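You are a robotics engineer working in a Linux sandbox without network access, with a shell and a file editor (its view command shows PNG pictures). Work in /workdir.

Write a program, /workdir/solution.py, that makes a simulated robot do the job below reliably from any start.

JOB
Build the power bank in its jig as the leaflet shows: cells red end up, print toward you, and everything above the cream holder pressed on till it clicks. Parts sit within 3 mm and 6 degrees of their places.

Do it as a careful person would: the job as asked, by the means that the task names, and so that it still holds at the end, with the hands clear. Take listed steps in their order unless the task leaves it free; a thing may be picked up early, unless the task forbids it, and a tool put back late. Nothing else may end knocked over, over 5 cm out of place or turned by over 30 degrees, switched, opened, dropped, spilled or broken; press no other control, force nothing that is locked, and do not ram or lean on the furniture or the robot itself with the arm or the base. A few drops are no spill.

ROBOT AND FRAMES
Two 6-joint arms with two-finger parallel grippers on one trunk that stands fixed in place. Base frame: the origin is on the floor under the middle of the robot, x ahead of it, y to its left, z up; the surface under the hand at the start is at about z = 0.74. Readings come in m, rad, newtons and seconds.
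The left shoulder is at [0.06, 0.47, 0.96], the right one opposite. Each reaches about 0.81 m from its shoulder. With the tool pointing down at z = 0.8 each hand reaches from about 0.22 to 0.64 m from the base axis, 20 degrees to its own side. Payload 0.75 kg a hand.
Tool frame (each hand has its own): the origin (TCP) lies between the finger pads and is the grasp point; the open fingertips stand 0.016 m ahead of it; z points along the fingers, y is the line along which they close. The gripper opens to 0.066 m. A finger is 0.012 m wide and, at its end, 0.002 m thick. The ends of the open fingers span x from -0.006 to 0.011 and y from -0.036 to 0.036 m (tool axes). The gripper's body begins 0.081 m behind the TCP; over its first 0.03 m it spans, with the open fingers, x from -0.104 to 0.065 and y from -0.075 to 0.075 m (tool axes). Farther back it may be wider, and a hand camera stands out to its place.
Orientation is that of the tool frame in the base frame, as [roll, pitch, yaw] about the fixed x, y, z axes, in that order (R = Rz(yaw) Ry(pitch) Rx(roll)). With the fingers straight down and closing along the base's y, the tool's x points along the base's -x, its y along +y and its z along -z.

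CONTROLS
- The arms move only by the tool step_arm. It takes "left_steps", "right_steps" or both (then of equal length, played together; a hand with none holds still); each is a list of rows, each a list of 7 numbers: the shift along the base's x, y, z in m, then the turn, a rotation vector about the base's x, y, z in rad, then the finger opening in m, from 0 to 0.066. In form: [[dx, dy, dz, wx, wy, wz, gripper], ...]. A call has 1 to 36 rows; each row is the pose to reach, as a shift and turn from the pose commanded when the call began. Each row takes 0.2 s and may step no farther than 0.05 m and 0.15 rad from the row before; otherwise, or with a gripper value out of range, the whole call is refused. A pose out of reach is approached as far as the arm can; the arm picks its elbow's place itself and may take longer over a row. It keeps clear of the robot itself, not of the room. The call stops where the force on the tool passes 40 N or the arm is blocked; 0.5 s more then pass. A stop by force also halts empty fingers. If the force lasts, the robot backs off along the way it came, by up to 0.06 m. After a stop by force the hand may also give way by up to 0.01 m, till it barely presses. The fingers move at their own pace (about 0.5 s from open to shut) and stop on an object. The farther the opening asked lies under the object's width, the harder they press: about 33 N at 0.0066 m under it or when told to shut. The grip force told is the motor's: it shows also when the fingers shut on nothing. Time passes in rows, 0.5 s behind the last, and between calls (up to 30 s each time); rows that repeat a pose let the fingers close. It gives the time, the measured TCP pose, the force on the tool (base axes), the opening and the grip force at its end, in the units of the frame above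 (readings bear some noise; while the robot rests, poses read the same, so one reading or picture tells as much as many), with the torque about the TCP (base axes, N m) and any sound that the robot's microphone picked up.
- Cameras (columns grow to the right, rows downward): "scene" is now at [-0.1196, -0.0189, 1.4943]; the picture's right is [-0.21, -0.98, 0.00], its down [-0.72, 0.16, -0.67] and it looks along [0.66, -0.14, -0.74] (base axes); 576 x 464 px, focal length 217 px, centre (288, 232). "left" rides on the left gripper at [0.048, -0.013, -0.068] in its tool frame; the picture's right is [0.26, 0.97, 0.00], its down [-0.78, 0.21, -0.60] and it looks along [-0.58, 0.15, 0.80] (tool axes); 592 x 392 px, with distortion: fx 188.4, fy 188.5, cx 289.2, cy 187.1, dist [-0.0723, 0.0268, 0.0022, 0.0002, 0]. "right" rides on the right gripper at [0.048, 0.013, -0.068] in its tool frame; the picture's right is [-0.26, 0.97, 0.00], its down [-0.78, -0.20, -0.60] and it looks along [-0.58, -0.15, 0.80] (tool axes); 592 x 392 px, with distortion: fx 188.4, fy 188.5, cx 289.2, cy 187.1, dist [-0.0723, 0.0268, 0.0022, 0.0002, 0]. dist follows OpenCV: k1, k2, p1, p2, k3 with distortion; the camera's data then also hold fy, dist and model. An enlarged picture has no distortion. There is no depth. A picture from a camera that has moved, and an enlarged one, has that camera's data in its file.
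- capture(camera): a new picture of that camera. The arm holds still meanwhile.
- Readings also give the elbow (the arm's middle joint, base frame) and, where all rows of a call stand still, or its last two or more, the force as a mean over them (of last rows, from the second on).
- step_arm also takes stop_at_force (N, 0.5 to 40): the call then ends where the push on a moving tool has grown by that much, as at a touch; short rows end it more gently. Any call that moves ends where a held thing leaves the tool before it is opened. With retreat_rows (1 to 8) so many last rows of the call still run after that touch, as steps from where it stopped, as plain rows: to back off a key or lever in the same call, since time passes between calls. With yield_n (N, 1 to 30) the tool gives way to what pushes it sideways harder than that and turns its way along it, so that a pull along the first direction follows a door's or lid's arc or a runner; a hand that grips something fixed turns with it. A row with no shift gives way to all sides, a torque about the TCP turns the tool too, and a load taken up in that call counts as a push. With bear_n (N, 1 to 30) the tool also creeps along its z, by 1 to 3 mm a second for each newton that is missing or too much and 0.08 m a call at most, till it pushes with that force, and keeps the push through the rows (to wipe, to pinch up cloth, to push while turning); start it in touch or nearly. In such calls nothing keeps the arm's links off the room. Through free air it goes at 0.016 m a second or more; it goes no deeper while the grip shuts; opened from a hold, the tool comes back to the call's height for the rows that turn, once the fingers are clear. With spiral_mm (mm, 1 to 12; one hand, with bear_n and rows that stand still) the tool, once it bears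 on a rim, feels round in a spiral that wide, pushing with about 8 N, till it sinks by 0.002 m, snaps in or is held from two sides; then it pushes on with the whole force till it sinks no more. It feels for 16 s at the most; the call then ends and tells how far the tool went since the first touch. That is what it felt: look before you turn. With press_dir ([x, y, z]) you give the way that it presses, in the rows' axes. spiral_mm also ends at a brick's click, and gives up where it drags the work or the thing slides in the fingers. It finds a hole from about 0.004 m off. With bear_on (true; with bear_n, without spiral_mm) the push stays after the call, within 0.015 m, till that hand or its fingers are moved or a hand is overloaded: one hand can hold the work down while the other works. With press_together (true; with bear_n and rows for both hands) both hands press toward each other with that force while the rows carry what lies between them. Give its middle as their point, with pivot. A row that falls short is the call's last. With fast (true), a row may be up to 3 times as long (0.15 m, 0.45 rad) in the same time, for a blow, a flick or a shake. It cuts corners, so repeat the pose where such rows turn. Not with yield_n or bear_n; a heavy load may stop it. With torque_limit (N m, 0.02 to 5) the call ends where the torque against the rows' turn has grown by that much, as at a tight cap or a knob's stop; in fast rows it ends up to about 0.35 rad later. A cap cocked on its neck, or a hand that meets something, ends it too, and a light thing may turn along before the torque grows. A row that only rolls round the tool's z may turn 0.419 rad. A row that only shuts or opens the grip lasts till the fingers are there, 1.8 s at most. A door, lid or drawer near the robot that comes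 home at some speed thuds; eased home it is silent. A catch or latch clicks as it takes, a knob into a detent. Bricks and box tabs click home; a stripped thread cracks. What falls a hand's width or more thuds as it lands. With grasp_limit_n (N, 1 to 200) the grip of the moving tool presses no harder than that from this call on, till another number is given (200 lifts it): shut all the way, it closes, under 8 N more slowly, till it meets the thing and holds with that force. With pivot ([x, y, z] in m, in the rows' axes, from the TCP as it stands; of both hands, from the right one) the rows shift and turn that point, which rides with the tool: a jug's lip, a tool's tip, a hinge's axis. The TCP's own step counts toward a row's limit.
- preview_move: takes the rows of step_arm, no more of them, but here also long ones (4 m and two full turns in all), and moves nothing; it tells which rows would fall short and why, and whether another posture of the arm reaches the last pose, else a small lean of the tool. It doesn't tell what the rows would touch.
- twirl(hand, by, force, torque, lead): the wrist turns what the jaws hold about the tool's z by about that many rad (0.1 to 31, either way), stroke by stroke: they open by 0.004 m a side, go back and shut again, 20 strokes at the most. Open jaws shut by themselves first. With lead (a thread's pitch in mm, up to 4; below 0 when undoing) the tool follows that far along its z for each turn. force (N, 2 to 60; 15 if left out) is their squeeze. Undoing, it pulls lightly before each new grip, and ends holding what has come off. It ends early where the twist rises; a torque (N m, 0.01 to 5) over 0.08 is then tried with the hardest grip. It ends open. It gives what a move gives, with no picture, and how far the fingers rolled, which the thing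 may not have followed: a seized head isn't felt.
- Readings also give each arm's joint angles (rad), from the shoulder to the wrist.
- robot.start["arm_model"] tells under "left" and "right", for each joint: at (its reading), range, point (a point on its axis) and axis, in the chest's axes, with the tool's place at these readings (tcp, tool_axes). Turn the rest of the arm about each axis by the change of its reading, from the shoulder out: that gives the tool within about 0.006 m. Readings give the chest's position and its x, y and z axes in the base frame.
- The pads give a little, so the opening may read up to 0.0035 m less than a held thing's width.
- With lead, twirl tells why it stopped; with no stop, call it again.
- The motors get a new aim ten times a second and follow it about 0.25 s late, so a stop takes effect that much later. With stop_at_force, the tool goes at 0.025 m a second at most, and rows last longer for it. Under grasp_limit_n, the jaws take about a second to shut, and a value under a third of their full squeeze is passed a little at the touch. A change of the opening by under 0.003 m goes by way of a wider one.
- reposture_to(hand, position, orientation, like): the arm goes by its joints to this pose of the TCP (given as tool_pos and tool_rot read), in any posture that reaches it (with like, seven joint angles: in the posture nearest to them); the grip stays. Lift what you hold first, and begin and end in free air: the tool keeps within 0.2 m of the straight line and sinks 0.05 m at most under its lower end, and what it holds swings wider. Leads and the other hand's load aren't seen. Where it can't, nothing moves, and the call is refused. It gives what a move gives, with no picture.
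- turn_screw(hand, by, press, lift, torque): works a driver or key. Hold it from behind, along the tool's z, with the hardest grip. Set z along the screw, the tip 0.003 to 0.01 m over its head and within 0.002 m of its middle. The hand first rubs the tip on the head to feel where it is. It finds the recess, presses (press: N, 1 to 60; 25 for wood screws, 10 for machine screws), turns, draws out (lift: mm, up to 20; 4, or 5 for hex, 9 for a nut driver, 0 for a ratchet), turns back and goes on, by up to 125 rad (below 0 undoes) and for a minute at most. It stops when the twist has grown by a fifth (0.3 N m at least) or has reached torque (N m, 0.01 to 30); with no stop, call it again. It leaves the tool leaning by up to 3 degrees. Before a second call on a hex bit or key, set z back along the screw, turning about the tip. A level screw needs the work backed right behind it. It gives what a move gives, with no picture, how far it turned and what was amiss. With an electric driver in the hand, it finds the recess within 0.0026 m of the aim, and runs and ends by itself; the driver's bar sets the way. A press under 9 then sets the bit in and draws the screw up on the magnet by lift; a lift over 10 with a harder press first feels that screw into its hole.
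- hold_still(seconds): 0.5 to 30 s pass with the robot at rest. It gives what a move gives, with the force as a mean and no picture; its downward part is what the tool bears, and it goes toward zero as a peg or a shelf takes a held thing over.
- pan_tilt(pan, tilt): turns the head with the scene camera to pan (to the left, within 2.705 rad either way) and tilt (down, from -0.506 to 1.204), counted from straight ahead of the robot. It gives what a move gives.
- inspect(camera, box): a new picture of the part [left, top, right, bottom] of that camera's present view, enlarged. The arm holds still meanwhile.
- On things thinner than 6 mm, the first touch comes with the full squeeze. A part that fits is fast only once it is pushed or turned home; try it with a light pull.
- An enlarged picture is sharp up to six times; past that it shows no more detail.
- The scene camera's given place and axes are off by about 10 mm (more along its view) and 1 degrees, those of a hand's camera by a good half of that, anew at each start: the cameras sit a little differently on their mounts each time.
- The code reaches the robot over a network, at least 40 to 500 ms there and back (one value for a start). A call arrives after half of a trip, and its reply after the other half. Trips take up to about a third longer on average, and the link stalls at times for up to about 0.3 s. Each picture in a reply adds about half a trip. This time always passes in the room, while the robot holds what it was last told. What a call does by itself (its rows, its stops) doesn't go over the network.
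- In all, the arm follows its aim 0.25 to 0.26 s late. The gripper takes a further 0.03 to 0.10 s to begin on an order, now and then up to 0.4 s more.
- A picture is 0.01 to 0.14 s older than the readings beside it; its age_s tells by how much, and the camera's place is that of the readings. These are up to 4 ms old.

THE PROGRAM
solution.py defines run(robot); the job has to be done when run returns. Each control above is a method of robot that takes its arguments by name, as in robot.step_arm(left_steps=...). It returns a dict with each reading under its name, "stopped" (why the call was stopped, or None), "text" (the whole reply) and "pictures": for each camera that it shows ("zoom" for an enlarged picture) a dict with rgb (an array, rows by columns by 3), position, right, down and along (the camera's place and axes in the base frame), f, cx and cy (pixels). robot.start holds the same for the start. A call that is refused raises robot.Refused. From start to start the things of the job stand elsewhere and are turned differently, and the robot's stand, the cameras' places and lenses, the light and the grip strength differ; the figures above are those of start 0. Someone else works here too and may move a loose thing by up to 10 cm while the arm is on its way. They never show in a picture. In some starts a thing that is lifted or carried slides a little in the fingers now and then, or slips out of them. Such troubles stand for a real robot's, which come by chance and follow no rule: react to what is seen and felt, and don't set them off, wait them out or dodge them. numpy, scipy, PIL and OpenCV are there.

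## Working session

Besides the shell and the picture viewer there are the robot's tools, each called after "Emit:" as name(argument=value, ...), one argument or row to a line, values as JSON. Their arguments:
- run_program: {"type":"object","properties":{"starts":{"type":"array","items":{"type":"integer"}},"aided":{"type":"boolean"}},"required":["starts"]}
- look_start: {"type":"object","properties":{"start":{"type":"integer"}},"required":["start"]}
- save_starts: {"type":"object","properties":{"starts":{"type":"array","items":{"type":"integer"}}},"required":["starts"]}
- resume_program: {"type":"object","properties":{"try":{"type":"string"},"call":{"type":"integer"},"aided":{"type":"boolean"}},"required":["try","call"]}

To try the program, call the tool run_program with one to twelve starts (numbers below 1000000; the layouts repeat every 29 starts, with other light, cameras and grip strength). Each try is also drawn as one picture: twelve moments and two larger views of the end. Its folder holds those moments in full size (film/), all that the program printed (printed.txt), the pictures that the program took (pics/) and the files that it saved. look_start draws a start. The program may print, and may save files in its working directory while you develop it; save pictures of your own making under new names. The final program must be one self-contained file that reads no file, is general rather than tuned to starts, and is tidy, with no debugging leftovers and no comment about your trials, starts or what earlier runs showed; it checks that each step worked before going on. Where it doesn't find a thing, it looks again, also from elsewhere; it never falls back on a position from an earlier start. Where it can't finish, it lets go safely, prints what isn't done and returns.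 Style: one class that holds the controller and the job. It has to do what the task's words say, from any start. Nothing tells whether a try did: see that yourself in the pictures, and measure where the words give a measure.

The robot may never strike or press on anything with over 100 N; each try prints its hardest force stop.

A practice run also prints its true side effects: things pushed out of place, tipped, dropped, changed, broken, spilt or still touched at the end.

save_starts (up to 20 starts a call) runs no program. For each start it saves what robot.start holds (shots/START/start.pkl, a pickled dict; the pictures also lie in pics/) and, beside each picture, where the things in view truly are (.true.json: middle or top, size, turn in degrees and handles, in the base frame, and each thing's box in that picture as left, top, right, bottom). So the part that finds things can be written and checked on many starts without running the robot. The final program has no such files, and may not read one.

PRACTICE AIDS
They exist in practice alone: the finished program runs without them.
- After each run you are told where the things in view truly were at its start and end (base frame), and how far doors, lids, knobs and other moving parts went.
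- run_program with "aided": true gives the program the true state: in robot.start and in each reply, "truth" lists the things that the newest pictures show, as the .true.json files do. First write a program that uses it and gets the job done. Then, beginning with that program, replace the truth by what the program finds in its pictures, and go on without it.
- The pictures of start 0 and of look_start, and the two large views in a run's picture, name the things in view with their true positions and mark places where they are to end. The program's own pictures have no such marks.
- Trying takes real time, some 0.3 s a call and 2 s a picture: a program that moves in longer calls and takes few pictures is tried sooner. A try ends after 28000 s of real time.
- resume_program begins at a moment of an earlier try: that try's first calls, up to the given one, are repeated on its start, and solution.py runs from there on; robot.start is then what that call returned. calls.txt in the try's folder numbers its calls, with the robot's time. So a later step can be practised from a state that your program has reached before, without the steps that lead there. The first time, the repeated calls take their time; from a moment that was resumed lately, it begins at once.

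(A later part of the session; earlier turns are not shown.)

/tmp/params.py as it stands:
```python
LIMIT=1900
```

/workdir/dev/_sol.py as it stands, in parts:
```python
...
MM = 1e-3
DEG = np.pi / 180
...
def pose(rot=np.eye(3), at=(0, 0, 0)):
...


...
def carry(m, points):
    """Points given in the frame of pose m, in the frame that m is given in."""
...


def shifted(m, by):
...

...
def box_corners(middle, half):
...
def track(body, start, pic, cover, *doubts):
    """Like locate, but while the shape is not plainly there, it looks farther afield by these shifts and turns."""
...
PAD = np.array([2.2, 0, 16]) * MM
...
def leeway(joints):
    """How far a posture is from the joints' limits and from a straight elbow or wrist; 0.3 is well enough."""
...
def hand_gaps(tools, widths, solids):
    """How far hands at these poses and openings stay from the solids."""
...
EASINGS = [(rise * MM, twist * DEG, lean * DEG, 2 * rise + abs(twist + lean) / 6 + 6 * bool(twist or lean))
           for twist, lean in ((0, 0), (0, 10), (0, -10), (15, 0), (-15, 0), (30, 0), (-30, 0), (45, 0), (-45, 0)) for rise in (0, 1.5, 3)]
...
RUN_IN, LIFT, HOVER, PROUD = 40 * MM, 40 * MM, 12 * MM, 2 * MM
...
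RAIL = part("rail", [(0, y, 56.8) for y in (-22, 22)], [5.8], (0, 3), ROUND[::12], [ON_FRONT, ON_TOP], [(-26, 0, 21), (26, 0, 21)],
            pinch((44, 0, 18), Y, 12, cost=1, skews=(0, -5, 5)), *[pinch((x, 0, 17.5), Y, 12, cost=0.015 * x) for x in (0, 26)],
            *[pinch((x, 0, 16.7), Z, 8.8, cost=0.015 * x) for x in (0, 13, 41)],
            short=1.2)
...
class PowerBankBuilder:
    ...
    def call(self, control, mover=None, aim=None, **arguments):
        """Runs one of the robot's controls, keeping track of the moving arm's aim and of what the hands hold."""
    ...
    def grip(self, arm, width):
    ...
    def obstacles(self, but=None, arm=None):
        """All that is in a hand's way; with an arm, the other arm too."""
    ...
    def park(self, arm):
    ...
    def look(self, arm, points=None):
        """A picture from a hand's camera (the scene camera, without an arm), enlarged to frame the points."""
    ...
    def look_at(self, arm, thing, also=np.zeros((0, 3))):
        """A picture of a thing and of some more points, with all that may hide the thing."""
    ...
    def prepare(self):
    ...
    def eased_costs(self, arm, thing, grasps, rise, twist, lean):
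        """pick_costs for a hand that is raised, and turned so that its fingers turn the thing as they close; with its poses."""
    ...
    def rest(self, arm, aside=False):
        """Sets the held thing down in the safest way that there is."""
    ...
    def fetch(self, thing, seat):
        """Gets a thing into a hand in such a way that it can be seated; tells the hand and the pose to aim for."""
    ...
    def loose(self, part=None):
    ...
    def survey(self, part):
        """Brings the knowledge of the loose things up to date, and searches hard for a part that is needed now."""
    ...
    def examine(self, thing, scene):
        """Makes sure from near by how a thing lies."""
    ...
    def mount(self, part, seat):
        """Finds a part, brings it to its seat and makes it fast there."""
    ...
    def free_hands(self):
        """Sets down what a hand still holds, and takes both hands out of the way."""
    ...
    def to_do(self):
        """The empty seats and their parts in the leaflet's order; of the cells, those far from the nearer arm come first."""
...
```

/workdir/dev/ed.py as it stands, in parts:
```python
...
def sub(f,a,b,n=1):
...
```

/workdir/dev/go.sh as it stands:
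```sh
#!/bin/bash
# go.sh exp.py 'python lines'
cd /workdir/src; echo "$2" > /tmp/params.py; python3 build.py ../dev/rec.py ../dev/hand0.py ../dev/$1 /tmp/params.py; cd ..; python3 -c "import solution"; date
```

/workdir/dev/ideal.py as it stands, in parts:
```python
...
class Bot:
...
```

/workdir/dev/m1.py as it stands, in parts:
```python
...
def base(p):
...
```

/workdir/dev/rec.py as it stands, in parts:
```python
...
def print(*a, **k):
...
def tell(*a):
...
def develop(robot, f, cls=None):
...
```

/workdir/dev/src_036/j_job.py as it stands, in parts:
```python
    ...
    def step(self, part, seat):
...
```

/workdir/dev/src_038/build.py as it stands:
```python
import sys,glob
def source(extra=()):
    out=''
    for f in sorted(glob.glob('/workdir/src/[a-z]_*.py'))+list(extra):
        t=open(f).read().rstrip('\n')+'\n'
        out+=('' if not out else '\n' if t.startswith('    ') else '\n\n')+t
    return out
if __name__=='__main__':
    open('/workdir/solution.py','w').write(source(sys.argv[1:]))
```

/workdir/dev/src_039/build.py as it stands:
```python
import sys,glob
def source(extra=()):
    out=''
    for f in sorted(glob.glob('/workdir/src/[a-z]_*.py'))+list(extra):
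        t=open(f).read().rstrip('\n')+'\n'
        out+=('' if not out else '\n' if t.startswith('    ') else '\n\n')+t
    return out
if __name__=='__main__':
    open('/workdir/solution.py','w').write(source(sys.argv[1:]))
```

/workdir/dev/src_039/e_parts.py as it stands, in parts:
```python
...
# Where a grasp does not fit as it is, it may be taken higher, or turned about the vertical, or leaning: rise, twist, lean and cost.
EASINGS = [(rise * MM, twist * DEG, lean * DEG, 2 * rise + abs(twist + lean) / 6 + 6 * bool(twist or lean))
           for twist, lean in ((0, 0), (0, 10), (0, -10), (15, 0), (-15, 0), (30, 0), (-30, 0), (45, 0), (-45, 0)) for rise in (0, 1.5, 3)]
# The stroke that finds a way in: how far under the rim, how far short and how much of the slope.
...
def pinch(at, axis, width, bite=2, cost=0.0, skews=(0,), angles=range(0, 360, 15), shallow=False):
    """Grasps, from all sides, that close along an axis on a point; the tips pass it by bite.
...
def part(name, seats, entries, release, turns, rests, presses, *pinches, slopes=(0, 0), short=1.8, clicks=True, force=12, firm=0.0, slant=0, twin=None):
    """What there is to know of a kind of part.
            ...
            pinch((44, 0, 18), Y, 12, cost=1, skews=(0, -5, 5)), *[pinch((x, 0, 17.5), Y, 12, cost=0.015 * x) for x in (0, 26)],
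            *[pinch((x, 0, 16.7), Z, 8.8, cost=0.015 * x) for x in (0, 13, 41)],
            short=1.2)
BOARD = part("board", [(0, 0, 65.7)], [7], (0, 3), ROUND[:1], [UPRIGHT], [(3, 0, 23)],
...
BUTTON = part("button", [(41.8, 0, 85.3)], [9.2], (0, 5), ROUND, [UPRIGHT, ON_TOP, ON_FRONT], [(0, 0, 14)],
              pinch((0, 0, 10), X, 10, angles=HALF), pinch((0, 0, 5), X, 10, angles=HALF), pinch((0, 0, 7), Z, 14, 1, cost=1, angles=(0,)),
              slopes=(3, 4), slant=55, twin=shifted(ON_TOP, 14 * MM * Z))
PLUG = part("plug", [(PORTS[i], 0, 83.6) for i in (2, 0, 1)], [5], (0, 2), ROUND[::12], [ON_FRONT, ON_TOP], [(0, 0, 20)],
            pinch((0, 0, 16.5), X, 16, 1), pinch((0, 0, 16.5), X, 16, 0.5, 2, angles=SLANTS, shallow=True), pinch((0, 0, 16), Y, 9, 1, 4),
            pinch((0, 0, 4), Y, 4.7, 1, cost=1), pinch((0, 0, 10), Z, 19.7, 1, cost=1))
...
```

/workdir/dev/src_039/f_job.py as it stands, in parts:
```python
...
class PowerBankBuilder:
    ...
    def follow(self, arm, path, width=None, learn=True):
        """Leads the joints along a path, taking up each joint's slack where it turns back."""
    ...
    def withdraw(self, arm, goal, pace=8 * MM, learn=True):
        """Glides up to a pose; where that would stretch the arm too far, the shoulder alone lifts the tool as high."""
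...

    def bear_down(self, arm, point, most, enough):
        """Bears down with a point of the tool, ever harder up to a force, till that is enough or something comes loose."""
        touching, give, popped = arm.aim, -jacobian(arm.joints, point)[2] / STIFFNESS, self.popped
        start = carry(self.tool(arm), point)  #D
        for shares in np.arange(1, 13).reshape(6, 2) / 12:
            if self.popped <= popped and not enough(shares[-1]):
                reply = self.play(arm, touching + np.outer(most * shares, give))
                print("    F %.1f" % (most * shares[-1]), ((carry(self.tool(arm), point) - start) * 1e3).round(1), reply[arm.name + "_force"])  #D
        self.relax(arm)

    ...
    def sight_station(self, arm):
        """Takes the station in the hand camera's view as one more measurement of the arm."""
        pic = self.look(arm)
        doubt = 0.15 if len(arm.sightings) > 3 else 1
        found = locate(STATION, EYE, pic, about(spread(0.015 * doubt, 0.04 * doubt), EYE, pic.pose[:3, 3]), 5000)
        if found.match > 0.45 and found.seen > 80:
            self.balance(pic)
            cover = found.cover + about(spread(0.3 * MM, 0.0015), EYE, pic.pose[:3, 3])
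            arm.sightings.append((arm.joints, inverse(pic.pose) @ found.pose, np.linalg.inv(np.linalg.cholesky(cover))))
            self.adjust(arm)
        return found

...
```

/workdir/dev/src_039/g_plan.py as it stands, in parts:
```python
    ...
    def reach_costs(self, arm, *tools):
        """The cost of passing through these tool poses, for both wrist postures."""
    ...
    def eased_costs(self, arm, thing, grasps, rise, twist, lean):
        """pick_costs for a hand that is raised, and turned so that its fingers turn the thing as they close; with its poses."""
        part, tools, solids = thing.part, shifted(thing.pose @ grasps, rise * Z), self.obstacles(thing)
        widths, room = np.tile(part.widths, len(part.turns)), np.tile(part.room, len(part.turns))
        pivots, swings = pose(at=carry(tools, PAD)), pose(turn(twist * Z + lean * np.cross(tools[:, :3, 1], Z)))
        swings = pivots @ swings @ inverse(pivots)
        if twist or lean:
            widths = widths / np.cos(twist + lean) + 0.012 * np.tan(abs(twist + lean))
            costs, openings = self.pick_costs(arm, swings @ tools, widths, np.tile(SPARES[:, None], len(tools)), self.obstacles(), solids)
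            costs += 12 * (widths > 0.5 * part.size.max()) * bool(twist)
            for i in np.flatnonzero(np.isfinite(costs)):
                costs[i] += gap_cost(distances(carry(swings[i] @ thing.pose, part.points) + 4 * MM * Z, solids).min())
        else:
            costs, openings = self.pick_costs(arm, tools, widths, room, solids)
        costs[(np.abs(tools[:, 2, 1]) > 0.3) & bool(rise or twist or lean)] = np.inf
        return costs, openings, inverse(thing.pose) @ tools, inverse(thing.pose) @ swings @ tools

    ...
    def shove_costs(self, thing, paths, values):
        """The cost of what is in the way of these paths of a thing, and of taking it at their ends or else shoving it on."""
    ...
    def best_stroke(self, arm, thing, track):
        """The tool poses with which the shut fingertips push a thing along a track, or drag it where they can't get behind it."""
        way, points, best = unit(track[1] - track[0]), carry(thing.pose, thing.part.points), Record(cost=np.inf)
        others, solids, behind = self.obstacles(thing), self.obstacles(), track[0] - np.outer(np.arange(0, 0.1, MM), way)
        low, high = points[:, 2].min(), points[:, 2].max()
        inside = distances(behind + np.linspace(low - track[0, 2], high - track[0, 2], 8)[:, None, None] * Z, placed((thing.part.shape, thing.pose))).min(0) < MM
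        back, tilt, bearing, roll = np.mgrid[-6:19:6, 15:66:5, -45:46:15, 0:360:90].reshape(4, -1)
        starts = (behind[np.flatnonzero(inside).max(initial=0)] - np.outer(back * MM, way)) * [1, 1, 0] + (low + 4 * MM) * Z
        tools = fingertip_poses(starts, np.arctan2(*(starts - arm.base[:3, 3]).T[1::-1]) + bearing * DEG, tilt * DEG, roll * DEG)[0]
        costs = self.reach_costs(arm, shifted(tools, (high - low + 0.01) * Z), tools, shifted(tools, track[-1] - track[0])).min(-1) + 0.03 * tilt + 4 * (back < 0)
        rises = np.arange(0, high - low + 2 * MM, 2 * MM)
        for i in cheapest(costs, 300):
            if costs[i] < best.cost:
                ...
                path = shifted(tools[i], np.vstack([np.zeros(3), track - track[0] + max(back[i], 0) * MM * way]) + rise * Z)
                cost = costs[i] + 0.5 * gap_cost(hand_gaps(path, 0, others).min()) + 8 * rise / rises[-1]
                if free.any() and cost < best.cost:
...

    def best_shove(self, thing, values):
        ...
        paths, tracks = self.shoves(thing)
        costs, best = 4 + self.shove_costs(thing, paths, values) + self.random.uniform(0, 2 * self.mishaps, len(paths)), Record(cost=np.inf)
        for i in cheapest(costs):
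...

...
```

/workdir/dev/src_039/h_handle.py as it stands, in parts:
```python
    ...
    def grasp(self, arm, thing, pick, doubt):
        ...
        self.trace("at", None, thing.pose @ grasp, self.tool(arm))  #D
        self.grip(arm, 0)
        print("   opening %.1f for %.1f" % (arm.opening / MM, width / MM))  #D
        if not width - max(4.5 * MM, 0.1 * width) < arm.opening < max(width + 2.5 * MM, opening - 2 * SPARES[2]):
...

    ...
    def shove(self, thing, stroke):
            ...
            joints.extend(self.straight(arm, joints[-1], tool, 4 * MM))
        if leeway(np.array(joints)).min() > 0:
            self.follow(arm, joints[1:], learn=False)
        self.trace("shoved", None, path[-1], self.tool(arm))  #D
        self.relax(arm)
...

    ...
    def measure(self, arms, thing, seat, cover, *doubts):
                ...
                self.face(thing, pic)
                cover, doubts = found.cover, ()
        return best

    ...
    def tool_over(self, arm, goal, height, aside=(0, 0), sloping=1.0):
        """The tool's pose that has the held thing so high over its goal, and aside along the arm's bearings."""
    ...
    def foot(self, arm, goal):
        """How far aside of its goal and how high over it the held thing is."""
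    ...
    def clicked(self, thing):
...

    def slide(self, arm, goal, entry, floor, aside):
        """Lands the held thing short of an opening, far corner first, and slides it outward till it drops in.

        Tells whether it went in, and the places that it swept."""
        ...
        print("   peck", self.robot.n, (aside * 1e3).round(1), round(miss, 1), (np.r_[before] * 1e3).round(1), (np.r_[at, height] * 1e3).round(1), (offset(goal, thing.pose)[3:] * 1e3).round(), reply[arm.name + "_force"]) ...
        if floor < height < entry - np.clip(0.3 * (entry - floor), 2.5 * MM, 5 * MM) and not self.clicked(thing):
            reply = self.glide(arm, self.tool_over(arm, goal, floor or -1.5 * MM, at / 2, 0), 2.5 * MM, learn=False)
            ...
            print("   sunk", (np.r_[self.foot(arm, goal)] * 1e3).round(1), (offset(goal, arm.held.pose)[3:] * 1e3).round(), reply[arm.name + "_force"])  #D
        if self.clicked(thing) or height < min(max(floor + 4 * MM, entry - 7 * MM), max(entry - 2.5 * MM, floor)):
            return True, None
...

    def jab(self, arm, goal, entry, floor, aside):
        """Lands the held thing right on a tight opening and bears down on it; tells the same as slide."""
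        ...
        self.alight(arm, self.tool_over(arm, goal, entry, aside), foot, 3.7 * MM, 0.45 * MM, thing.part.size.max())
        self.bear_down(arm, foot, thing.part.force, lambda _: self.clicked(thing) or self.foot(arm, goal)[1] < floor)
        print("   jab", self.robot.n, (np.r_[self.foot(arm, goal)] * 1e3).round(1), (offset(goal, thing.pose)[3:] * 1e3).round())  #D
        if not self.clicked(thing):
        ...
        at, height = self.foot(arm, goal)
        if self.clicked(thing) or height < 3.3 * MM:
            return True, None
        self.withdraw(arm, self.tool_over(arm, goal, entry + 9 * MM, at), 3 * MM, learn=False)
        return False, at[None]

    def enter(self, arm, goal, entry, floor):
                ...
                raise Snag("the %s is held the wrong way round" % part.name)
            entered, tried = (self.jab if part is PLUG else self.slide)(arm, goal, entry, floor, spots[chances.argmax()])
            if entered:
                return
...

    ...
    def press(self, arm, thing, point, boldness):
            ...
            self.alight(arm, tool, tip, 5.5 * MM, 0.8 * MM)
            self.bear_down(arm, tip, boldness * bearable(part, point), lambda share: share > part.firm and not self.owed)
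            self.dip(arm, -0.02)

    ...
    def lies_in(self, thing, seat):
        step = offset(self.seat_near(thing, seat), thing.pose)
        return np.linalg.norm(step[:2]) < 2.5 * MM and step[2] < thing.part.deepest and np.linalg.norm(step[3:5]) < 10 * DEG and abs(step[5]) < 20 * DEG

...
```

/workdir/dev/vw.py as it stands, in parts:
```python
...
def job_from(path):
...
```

```bash
cd /workdir/dev; cat > /tmp/e.py <<'EOF'
from ed import *
sub('e_parts.py', """           for twist, lean in ((0, 0), (0, 10), (0, -10), (15, 0), (-15, 0), (30, 0), (-30, 0), (45, 0), (-45, 0)) for rise in (0, 1.5, 3)]""",
"""           for twist, lean in [(0, 0)] + [(side * twist, side * lean) for twist, lean in ((0, 10), (15, 0), (0, 20), (30, 0), (0, 30), (45, 0)) for side in (1, -1)]
           for rise in (0, 1.5, 3)]""")
sub('e_parts.py', "2 * rise + abs(twist + lean) / 6 + 6 * bool(twist or lean))", "2 * rise + (abs(twist) + abs(lean)) / 6 + 6 * bool(twist or lean) + (twist / 15) ** 2)")
sub('g_plan.py', "            widths = widths / np.cos(twist + lean) + 0.012 * np.tan(abs(twist + lean))\n",
"            widths = widths * np.cos(lean) / np.cos(twist) + 0.012 * (np.tan(abs(twist)) + np.sin(abs(lean)))\n")
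sub('g_plan.py', """        costs = self.reach_costs(arm, shifted(tools, (high - low + 0.01) * Z), tools, shifted(tools, track[-1] - track[0])).min(-1) + 0.03 * tilt + 4 * (back < 0)
""", """        ends = shifted(tools, track[-1] - track[0] + np.outer(np.maximum(back, 0) * MM, way))
        costs = self.reach_costs(arm, shifted(tools, (high - low + 0.01) * Z), tools, ends).min(-1) + 0.03 * tilt + 4 * (back < 0)
""")
sub('g_plan.py', "+ 8 * rise / rises[-1]", "+ 14 * rise / rises[-1]")
sub('g_plan.py', "        costs, best = 4 + self.shove_costs(thing, paths, values) + self.random.uniform(0, 2 * self.mishaps, len(paths)), Record(cost=np.inf)",
"        costs, best = 4 + self.shove_costs(thing, paths, values) + self.mishaps * self.random.uniform(2, 5, len(paths)), Record(cost=np.inf)")
sub('h_handle.py', """        if leeway(np.array(joints)).min() > 0:
            self.follow(arm, joints[1:], learn=False)
""", """        self.follow(arm, joints[:max(np.logical_and.accumulate(leeway(np.array(joints)) > 0).sum(), 1)], learn=False)
""")
# plug
sub('h_handle.py', "                cover, doubts = found.cover, ()\n", "                cover = found.cover\n")
sub('h_handle.py', """        self.bear_down(arm, foot, thing.part.force, lambda _: self.clicked(thing) or self.foot(arm, goal)[1] < floor)
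""", """        if self.foot(arm, goal)[1] < entry + 4.5 * MM:
            self.bear_down(arm, foot, thing.part.force, lambda _: self.clicked(thing) or self.foot(arm, goal)[1] < floor)
""")
sub('h_handle.py', "        if self.clicked(thing) or height < 3.3 * MM:", "        if self.clicked(thing) or height < 3.3 * MM and np.linalg.norm(at) < 3 * MM:")
sub('h_handle.py', "        self.withdraw(arm, self.tool_over(arm, goal, entry + 9 * MM, at), 3 * MM, learn=False)", "        self.withdraw(arm, self.tool_over(arm, goal, max(entry + 9 * MM, height + 5 * MM), at), 3 * MM, learn=False)")
# entry depth
sub('h_handle.py', """    def slide(self, arm, goal, entry, floor, aside):
        \"\"\"Lands the held thing short of an opening, far corner first, and slides it outward till it drops in.
""", """    def slide(self, arm, goal, entry, floor, aside, depth):
        \"\"\"Lands the held thing short of an opening, far corner first, and slides it outward till it drops in by some depth.
""")
sub('h_handle.py', "np.clip(0.3 * (entry - floor), 2.5 * MM, 5 * MM)", "np.clip(0.3 * (entry - floor), depth, 5 * MM)")
sub('h_handle.py', "max(entry - 2.5 * MM, floor)):", "max(entry - depth, floor)):")
sub('h_handle.py', """            entered, tried = (self.jab if part is PLUG else self.slide)(arm, goal, entry, floor, spots[chances.argmax()])
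""", """            aim = arm, goal, entry, floor, spots[chances.argmax()]
            entered, tried = self.jab(*aim) if part is PLUG else self.slide(*aim, max(2.5 - 0.25 * attempt, 1.5) * MM)
""")
# quick press
sub('f_job.py', """    def bear_down(self, arm, point, most, enough):
        \"\"\"Bears down with a point of the tool, ever harder up to a force, till that is enough or something comes loose.\"\"\"
""", """    def bear_down(self, arm, point, most, enough, stages=6):
        \"\"\"Bears down with a point of the tool, in stages up to a force, till that is enough or something comes loose.\"\"\"
""")
sub('f_job.py', "np.arange(1, 13).reshape(6, 2) / 12:", "np.linspace(0, 1, 2 * stages + 1)[1:].reshape(stages, 2):")
sub('h_handle.py', "lambda share: share > part.firm and not self.owed)", "lambda share: share > part.firm and not self.owed, 2 if part is BUTTON else 6)")
sub('h_handle.py', "and step[2] < thing.part.deepest and", "and -3 * MM < step[2] < thing.part.deepest and")
EOF
./py /tmp/e.py; cat py; cat sol.py; cat sv.py | head -30; for s in 22 25 21 24 28; do grep -n "^== rail" ../runs/039_start$s/log.txt | head -4; done
```

```text
#!/bin/bash
cd /workdir/dev; OMP_NUM_THREADS=1 PYTHONPATH=.:$PYTHONPATH python3 "$@"
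import sys; sys.path.insert(0,'/workdir/src')
import build
open('/workdir/dev/_sol.py','w').write(build.source())
from _sol import *
import _sol
from vw import *
NAMES={'teal battery cell':'cell','cream cell holder':'holder','red contact rail':'rail','green charge board':'board','white charge display':'display','grey case shell':'shell','black case lid':'lid','orange button cap':'button','white dust plug':'plug'}
def truths(run,upto=10**9):
    """true things in the base frame, as first told"""
    L,V=load(run); T=[]
    for e in L:
        for t in e.get('truth',[]) if e['n']<=upto else []:
            if t['name'] in NAMES and not any(o['name']==t['name'] and np.linalg.norm(np.subtract(o['centre'],t['centre']))<.004 for o in T): T.append(dict(t,n=e['n']))
    return T
def to_station(run):
    y=0.035 if run.endswith('start9') else -0.065
    return pose(turn(Z*np.pi/2),(y,-0.6225,-0.748))
308:== rail [  0. -22.  57.] call 463 real 920 owed 0 try 0
333:== rail [ 0. 22. 57.] call 508 real 1009 owed 0 try 0
342:== rail [ 0. 22. 57.] call 528 real 1109 owed 1 try 1
352:== rail [ 0. 22. 57.] call 571 real 1259 owed 1 try 2
303:== rail [  0. -22.  57.] call 473 real 907 owed 0 try 0
337:== rail [ 0. 22. 57.] call 534 real 1009 owed 0 try 0
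344:== rail [ 0. 22. 57.] call 551 real 1131 owed 1 try 1
353:== rail [ 0. 22. 57.] call 570 real 1189 owed 1 try 2
356:== rail [  0. -22.  57.] call 555 real 1138 owed 0 try 0
374:== rail [ 0. 22. 57.] call 583 real 1208 owed 0 try 0
381:== rail [ 0. 22. 57.] call 600 real 1330 owed 1 try 1
391:== rail [ 0. 22. 57.] call 624 real 1479 owed 1 try 2
341:== rail [  0. -22.  57.] call 535 real 1028 owed 0 try 0
366:== rail [ 0. 22. 57.] call 579 real 1133 owed 0 try 0
373:== rail [ 0. 22. 57.] call 597 real 1195 owed 1 try 1
390:== rail [ 0. 22. 57.] call 619 real 1317 owed 1 try 2
300:== rail [  0. -22.  57.] call 461 real 994 owed 0 try 0
307:== rail [  0. -22.  57.] call 480 real 1059 owed 1 try 1
334:== rail [ 0. 22. 57.] call 532 real 1167 owed 0 try 0
341:== rail [ 0. 22. 57.] call 551 real 1284 owed 1 try 1
```

```bash
cd /workdir/dev; cat > /tmp/e.py <<'EOF'
from ed import *
sub('h_handle.py', "2 if part is BUTTON else 6)", "1 if part is BUTTON else 6)")
EOF
./py /tmp/e.py
cat > id2.py <<'EOF'
"""id2.py run:call[:part] ... : the planner from a saved state with a perfect robot"""
from ideal import *
import glob
def go(spec):
    run,call,*only=spec.split(':')
    f=[f for f in sorted(glob.glob('/workdir/runs/%s/state_*.pkl'%run)) if int(f[-8:-4])>=int(call)][0]
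    job=job_from(f[len('/workdir/runs/'):]); job.__class__=Ideal; job.robot=Bot(); job.due=job.fast=job.mishaps=0; job.fumbles=[]; job.pending=0; t0=time.time(); out=[]
    for a in job.arms: a.declined=a.declined[:0]
    for part,seat in job.to_do():
        if only and part.name not in only: break
        job.acts=[]; job.now=part; job.mishaps=0
        print([(carry(t.pose,part.middle)*1e3).round() for t in job.loose(part)],end=' ')
        for _ in range(5):
            try: job.due=job.fast=0; job.mount(part,seat); break
            except Snag as e:
                job.mishaps+=1
                if 'shoved' not in str(e): job.acts.append('!!%s!!'%e); break
        out.append(part.name[:2]+':'+','.join(job.acts))
    print(spec,'cpu %.0f'%(time.time()-t0),' '.join(out),flush=True)
for spec in sys.argv[1:]:
    if ':' in spec: go(spec)
EOF
sed -i 's/self.acts.append((.T. if self.other(arm).held else .P.)/self.acts.append(("[%.0f,%.0f]"%tuple(np.r_[carry(pick.grasp,PAD)[0]*1e3,np.arccos(-(thing.pose@pick.aim)[2,2])\/DEG]) if thing.part is RAIL else "")+("T" if self.other(arm).held else "P")/' ideal.py
(./py id2.py 039_start22:514:rail 039_start25:540:rail 039_start21:589:rail > /tmp/a.txt 2>&1 &) ; sleep 3; ./py id2.py 039_start24:585:rail 039_start28:467:rail; sleep 20; cat /tmp/a.txt
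```

```text
[array([-155.,   -9.,    6.])] 039_start24:585:rail cpu 20 ra:[40,22]Pl37~20,[-43,78]Tr16,I3
[array([-186.,  -26.,   11.]), array([-265.,   75.,    6.])] [array([-265.,   75.,    6.])] 039_start28:467:rail cpu 41 ra:[-42,49]Pl24,[43,40]Tr,I2 ra:SHOVEl25[ -4. -18. -70.],[40,29]Pl17,[-43,48]Tr15,I4
[array([-192.,   50.,    6.])] 039_start22:514:rail cpu 64 ra:[-40,46]Pl59~45,[43,41]Tr14,I3
```

```bash
cd /workdir/dev; cat /tmp/a.txt; cat > /tmp/q.py <<'EOF'
from ideal import *
import glob
for spec in sys.argv[1:]:
    run,call=spec.split(':')
    f=[f for f in sorted(glob.glob('/workdir/runs/%s/state_*.pkl'%run)) if int(f[-8:-4])>=int(call)][0]
    job=job_from(f[len('/workdir/runs/'):]); job.mishaps=0
    thing=job.loose(RAIL)[0]; part=RAIL; arm=job.arms[1]
    print(spec,thing.pose[:3,3]*1e3,thing.pose[:3,:3].round(2).tolist(),arm.base[:3,3], [(t.part.name,(t.pose[:3,3]*1e3).round()) for t in job.loose() if np.linalg.norm(t.pose[:3,3]-thing.pose[:3,3])<.15])
    grasps=(part.turns[:,None]@part.grasps).reshape(-1,4,4)
    for rise,twist,lean,cost in EASINGS+[(r*MM,0,l*DEG,0) for l in (40,-40) for r in (0,3)]:
        costs,op,held,aims=job.eased_costs(arm,thing,grasps,rise,twist,lean)
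        tools=thing.pose@aims
        rc=job.reach_costs(arm,tools@pose(at=-RUN_IN*Z),tools,shifted(tools,LIFT*Z)).min(-1)
        ok=np.isfinite(rc)&(tools[:,2,2]<-.3)&(np.abs((thing.pose@held)[:,2,1])<.3)
        g=hand_gaps(tools,op+4.4*MM*np.isinf(costs)+abs(lean)*.01*np.isinf(costs),job.obstacles(thing))
        i=costs.argmin()
        if ok.any(): 
            j=np.flatnonzero(ok)[g[ok].argmax()]
            print('  rise %.1f twist %.0f lean %.0f +%.0f: best %.1f  reachable %d  bestgap %.1f (x %.0f tilt %.0f rc %.1f)'%(rise/MM,twist/DEG,lean/DEG,cost,costs[i],ok.sum(),g[j]*1e3,carry(held[j],PAD)[0]*1e3,np.arccos(-tools[j,2,2])/DEG,rc[j]))
EOF
./py /tmp/q.py 039_start22:514 039_start25:540
```

```text
[array([-192.,   50.,    6.])] 039_start22:514:rail cpu 64 ra:[-40,46]Pl59~45,[43,41]Tr14,I3
039_start22:514 [-188.95   60.72    6.51] [[0.97, -0.03, -0.25], [-0.25, -0.0, -0.97], [0.03, 1.0, -0.01]] [-0.53 -0.56  0.21] [('rail', array([-189.,   61.,    7.]))]
  rise 0.0 twist 0 lean 30 +11: best inf  reachable 15  bestgap -3.7 (x -41 tilt 31 rc 0.4)
  rise 1.5 twist 0 lean 30 +14: best inf  reachable 16  bestgap -3.5 (x -41 tilt 31 rc 0.4)
  rise 3.0 twist 0 lean 30 +17: best 37.1  reachable 16  bestgap -0.3 (x -40 tilt 34 rc 0.3)
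  rise 0.0 twist 0 lean -30 +11: best inf  reachable 15  bestgap -3.7 (x -41 tilt 31 rc 0.4)
  rise 1.5 twist 0 lean -30 +14: best 55.3  reachable 16  bestgap -1.2 (x -41 tilt 31 rc 0.4)
  rise 3.0 twist 0 lean -30 +17: best 37.4  reachable 16  bestgap -0.3 (x -40 tilt 34 rc 0.3)
  rise 0.0 twist 45 lean 0 +22: best 28.5  reachable 16  bestgap -1.1 (x -40 tilt 46 rc 0.4)
  rise 1.5 twist 45 lean 0 +26: best 19.2  reachable 16  bestgap -0.6 (x -40 tilt 46 rc 0.4)
  rise 3.0 twist 45 lean 0 +28: best 17.1  reachable 16  bestgap -0.4 (x -40 tilt 46 rc 0.4)
  rise 0.0 twist 0 lean 40 +0: best inf  reachable 22  bestgap -4.3 (x -40 tilt 43 rc 0.3)
  rise 3.0 twist 0 lean 40 +0: best inf  reachable 22  bestgap -3.9 (x -40 tilt 43 rc 0.3)
  rise 0.0 twist 0 lean -40 +0: best inf  reachable 22  bestgap -4.2 (x -41 tilt 41 rc 0.3)
  rise 3.0 twist 0 lean -40 +0: best inf  reachable 22  bestgap -3.7 (x -41 tilt 41 rc 0.3)
039_start25:540 [-151.38   23.01    6.88] [[-0.94, 0.02, 0.34], [0.34, 0.07, 0.94], [-0.0, 1.0, -0.07]] [-0.53 -0.56  0.21] [('rail', array([-151.,   23.,    7.])), ('plug', array([-159.,  -83.,    0.]))]
  rise 0.0 twist 0 lean 40 +0: best inf  reachable 5  bestgap -7.3 (x 40 tilt 39 rc 1.0)
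  rise 3.0 twist 0 lean 40 +0: best inf  reachable 6  bestgap -4.8 (x -14 tilt 39 rc 6.2)
  rise 0.0 twist 0 lean -40 +0: best inf  reachable 5  bestgap -7.2 (x 12 tilt 39 rc 2.2)
  rise 3.0 twist 0 lean -40 +0: best inf  reachable 7  bestgap -6.6 (x 41 tilt 36 rc 1.2)
```

```bash
cd /workdir/dev; cat /tmp/a.txt; sed -n 333,352p ../runs/039_start22/log.txt | cut -c1-150; ls ../runs/039_start22/v05[12]*; grep -h -B1 -A8 "start [2-9][0-9]\.[0-9] " ../runs/03[689]_start*/log.txt | grep -A8 "start.*0.0088" | grep "start\|opening\|Snag\|in hand" | cut -c1-110 | head -50
```

```text
[array([-192.,   50.,    6.])] 039_start22:514:rail cpu 64 ra:[-40,46]Pl59~45,[43,41]Tr14,I3
[array([-148.,   33.,    6.])] 039_start25:540:rail cpu 81 ra:SHOVEl85[  1.  11. -25.],SHOVEl83[ 22. -13.   0.],SHOVEl46[ 11.  14. -70.],[-40,30]Pl21,[43,47]Tr14,I3
== rail [ 0. 22. 57.] call 508 real 1009 owed 0 try 0
   examined rail 1.54 [-1.   2.  -0.3 17.   8.  12.2] tilt 91
  chart [10.4 13.4]
  start 44.5 left [-39.546   1.585  16.628] 0.0088
   517 far 0.81/100 [-0.4  0.4  0.3] [-5. 17. 13.] sd [0.9 0.5 0.4] [9. 3. 5.]
   519 near 0.79/86 [ 0.1 -0.2  0.2] [-0. -2.  0.] sd [0.6 0.4 0.2] [8. 3. 4.]
   521 at  [ 0.3 -0.1 -0.8] [-3. -3.  4.] 
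   opening 0.3 for 8.8
Snag: the fingers missed the rail.
== rail [ 0. 22. 57.] call 528 real 1109 owed 1 try 1
   gone rail -0.37
     left red 0.09 [-184.  106.   10.] 0.89 rail
   doubt rail 0.89 [-203.   93.    8.] rail 0.86
   examined rail 0.92 [ -0.1  -0.3   0.7 -12.3  20.7  12.4] tilt 111
  chart [10.4 13.4]
  start 106.3 SHOVE left [-247.879  105.349   10.632 -204.879  105.349   10.632] 0.009000000000000001
   563 shove 0.71/196 [-1.4  5.6 -4.7] [-14.  14.  14.] sd [0.2 0.4 0.6] [13.  7.  6.]
   564 shoved  [-42.9  -1.    3.1] [-3. -3. -1.] 
Snag: the rail was hard to take and has been shoved aside.
== rail [ 0. 22. 57.] call 571 real 1259 owed 1 try 2
../runs/039_start22/v0510.png
../runs/039_start22/v0511.png
../runs/039_start22/v0512.png
../runs/039_start22/v0514.png
../runs/039_start22/v0517.png
../runs/039_start22/v0519.png
../runs/039_start22/v0529.png
  start 21.2 left [40.    -1.732 16.7  ] 0.0088
   opening 7.6 for 8.8
   525 in hand 0.83/36 [-0.   0.2  0.2] [ 15.  25. -10.] sd [0.4 0.9 0.6] [18.  9. 10.]
  start 23.2 left [40.482 -1.932 16.7  ] 0.0088
   opening 7.6 for 8.8
   499 in hand 0.84/34 [-1.1 -0.   0.7] [ 5. 20. -8.] sd [0.5 0.7 1.2] [15. 17.  6.]
   506 in hand 0.85/34 [-1.4 -0.3 -0.8] [ 16. -11.  -0.] sd [1.3 0.3 0.5] [13. 16. 18.]
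  start 29.9 left [-39.604   0.085  16.641] 0.0088
   opening 7.7 for 8.8
   646 in hand 0.88/43 [-2.5 -0.   0.5] [-11. -20.  -4.] sd [0.9 0.6 0.2] [8. 3. 8.]
   650 in hand 0.91/42 [-0.  -0.5  0.9] [2. 1. 3.] sd [0.8 0.2 0.5] [ 7. 10.  4.]
  start 20.3 left [12.482 -1.932 16.7  ] 0.0088
   opening 7.5 for 8.8
   632 in hand 0.79/87 [-0.   0.5 -1.5] [ 16. -47.  13.] sd [0.3 0.4 0.5] [13. 12.  5.]
   636 in hand 0.80/89 [-0.1  0.5  0. ] [-18.  35.  -7.] sd [0.5 0.4 0.3] [ 9. 13.  8.]
  start 30.1 left [-39.973  -0.261  16.992] 0.0088
   opening 7.5 for 8.8
   653 in hand 0.75/120 [2.  1.7 4.5] [-93. -53. -64.] sd [0.4 0.3 0.8] [15. 10.  6.]
  start 25.8 left [-40.011  -0.233  16.656] 0.0088
   opening 7.7 for 8.8
   757 in hand 0.80/67 [-1.3  0.5 -1.4] [-15.   2.   1.] sd [0.6 0.4 0.3] [9. 6. 2.]
   761 in hand 0.78/66 [-0.8 -0.5  1.3] [-1. -8.  9.] sd [0.7 0.1 0.5] [9. 7. 6.]
  start 23.1 left [39.981 -0.25  16.93 ] 0.0088
   opening 7.3 for 8.8
   559 in hand 0.82/53 [-0.6 -0.2  0.4] [-7. -8.  9.] sd [0.1 0.8 0.4] [ 3. 10.  1.]
  start 22.4 left [-40.     -1.732  16.7  ] 0.0088
   opening 7.4 for 8.8
   641 in hand 0.71/159 [ 0.2 -0.   0.7] [15. 10.  5.] sd [0.1 0.2 0.6] [13. 14.  3.]
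  start 44.5 left [-39.546   1.585  16.628] 0.0088
   opening 0.3 for 8.8
Snag: the fingers missed the rail.
  start 42.5 left [42.    -1.732 16.7  ] 0.0088
   opening 8.4 for 8.8
   641 in hand 0.59/65 [-3.3  0.1 -9.8] [-52.  93.   4.] sd [0.4 0.4 0.5] [16.  6.  5.]
  start 17.0 left [-0.  -2.  16.7] 0.0088
  start 35.7 right [43.     0.    19.732] 0.012
   opening 2.7 for 3.0
  start 33.0 left [-41.   -2.   16.7] 0.0088
   opening 7.8 for 8.8
   454 in hand 0.81/55 [-0.   0.8 -0.8] [-21.   6. -12.] sd [0.1 0.5 0.5] [ 7. 14.  2.]
   459 in hand 0.73/54 [ 1.1  0.1 -0.8] [-3. -4.  7.] sd [0.5 0.3 0.5] [ 3. 10. 13.]
  start 22.5 left [40.482 -1.932 16.7  ] 0.0088
   opening 7.6 for 8.8
   490 in hand 0.89/42 [-0.7 -0.1 -2.1] [ 10. -54.   4.] sd [0.4 0.7 1.3] [18. 14.  6.]
   494 in hand 0.85/46 [-0.3  0.5  1.8] [  8.  56. -17.] sd [1.3 0.5 0.3] [ 9. 13. 14.]
```

```bash
cd /workdir/dev; cat > /tmp/e.py <<'EOF'
from ed import *
sub('e_parts.py', """            *[pinch((x, 0, 16.7), Z, 8.8, cost=0.015 * x) for x in (0, 13, 41)],
""", """            *[pinch((x, 0, 16.7), Z, 8.8, cost=0.015 * x) for x in (0, 13, 41)], pinch((26, 0, 5), X, 3.8, 2, 7, angles=range(105, 256, 15)),
""")
sub('h_handle.py', """        self.grip(arm, 0)
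        print("   opening""", """        if not np.allclose(pick.aim, pick.grasp):
            for step in np.arange(opening, width + 3 * MM, -3.2 * MM)[1:]:
                self.grip(arm, step)
        self.grip(arm, 0)
        print("   opening""")
EOF
./py /tmp/e.py
(./py id2.py 039_start25:540:rail 039_start21:589:rail > /tmp/a.txt 2>&1 &) ; sleep 3; ./py id2.py 039_start24:585:rail 039_start28:467:rail; sleep 10; cat /tmp/a.txt; cat x12.py
```

```text
[array([-155.,   -9.,    6.])] 039_start24:585:rail cpu 19 ra:[-26,42]Pl28,[43,60]Tr16,I3
[array([-186.,  -26.,   11.]), array([-265.,   75.,    6.])] [array([-265.,   75.,    6.])] 039_start28:467:rail cpu 54 ra:[-42,49]Pl24,[43,49]Tr,I2 ra:SHOVEl25[ -4. -18. -70.],[40,29]Pl17,[-43,62]Tr15,I4
[array([-148.,   33.,    6.])] 039_start25:540:rail cpu 21 ra:[-26,41]Pl27,[43,69]Tr13,I3
[array([-261.,   69.,    7.])] 039_start21:589:rail cpu 22 ra:[26,40]Pl26,[43,68]Tr16,I3
START = int(os.getcwd().split('start')[-1]) if 'start' in os.getcwd() else -1
def exp(job):
    job.prepare()
    tell('cell', job.try_step())
    scene = job.survey(RAIL)
    far = max(job.loose(RAIL), key=lambda t: t.pose[1, 3] if START in (11, 17) else t.pose[2, 2] < .5)
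    at = far.pose[:3, 3]
    for k in range(4):
        try:
            scene = job.survey(RAIL) if k else scene
            thing = min(job.loose(RAIL), key=lambda t: np.linalg.norm(t.pose[:3, 3] - at))
            job.examine(thing, scene)
            tell('rail at', (carry(thing.pose, RAIL.middle) * 1e3).round(), 'yaw %.0f tilt %.0f' % (np.arctan2(*thing.pose[1::-1, 0]) / DEG, np.arccos(thing.pose[2, 2]) / DEG), job.robot.n)
            job.fumbles = 5 * (START not in (11, 17) and k == 0)
            job.fetch(thing, RAIL.seats[0]); tell('fetched', job.robot.n)
            break
        except Snag as e:
            tell(e, (carry(thing.pose, RAIL.middle) * 1e3).round(), 'yaw %.0f' % (np.arctan2(*thing.pose[1::-1, 0]) / DEG)); job.free_hands()
def run(robot): develop(robot, exp)
```

```bash
cd /workdir/dev; cat > x13.py <<'EOF'
START = int(os.getcwd().split('start')[-1]) if 'start' in os.getcwd() else -1
if START in (109, 138): EASINGS[:] = [e for e in EASINGS if abs(e[1]) < 40 * DEG]
def where(t): return '%s yaw %.0f tilt %.0f' % ((carry(t.pose, RAIL.middle) * 1e3).round(), np.arctan2(*t.pose[1::-1, 0]) / DEG, np.arccos(t.pose[2, 2]) / DEG)
def exp(job):
    job.prepare()
    scene = job.survey(RAIL)
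    far = max(job.loose(RAIL), key=lambda t: min(np.linalg.norm(t.pose[:2, 3] - a.base[:2, 3]) for a in job.arms) - (t.pose[2, 2] > .9))
    at = far.pose[:3, 3]
    for k in range(4):
        try:
            print('== rail call', job.robot.n)
            scene = job.survey(RAIL) if k else scene
            thing = min(job.loose(RAIL), key=lambda t: np.linalg.norm(t.pose[:3, 3] - at))
            job.examine(thing, scene)
            tell('rail at', where(thing), job.robot.n)
            arm, goal = job.fetch(thing, RAIL.seats[1]); tell('fetched', job.robot.n)
            job.look_at(arm, thing); job.rest(arm); job.park(arm); job.look(None, box_corners(thing.pose[:3, 3], (.08, .05, .02)))
            tell('rested', where(thing))
            break
        except Snag as e:
            tell(e, where(thing)); job.mishaps += 1; job.free_hands()
def run(robot): develop(robot, exp)
EOF
./go.sh x13.py "pass"
```

```text
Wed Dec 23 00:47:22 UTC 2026
```

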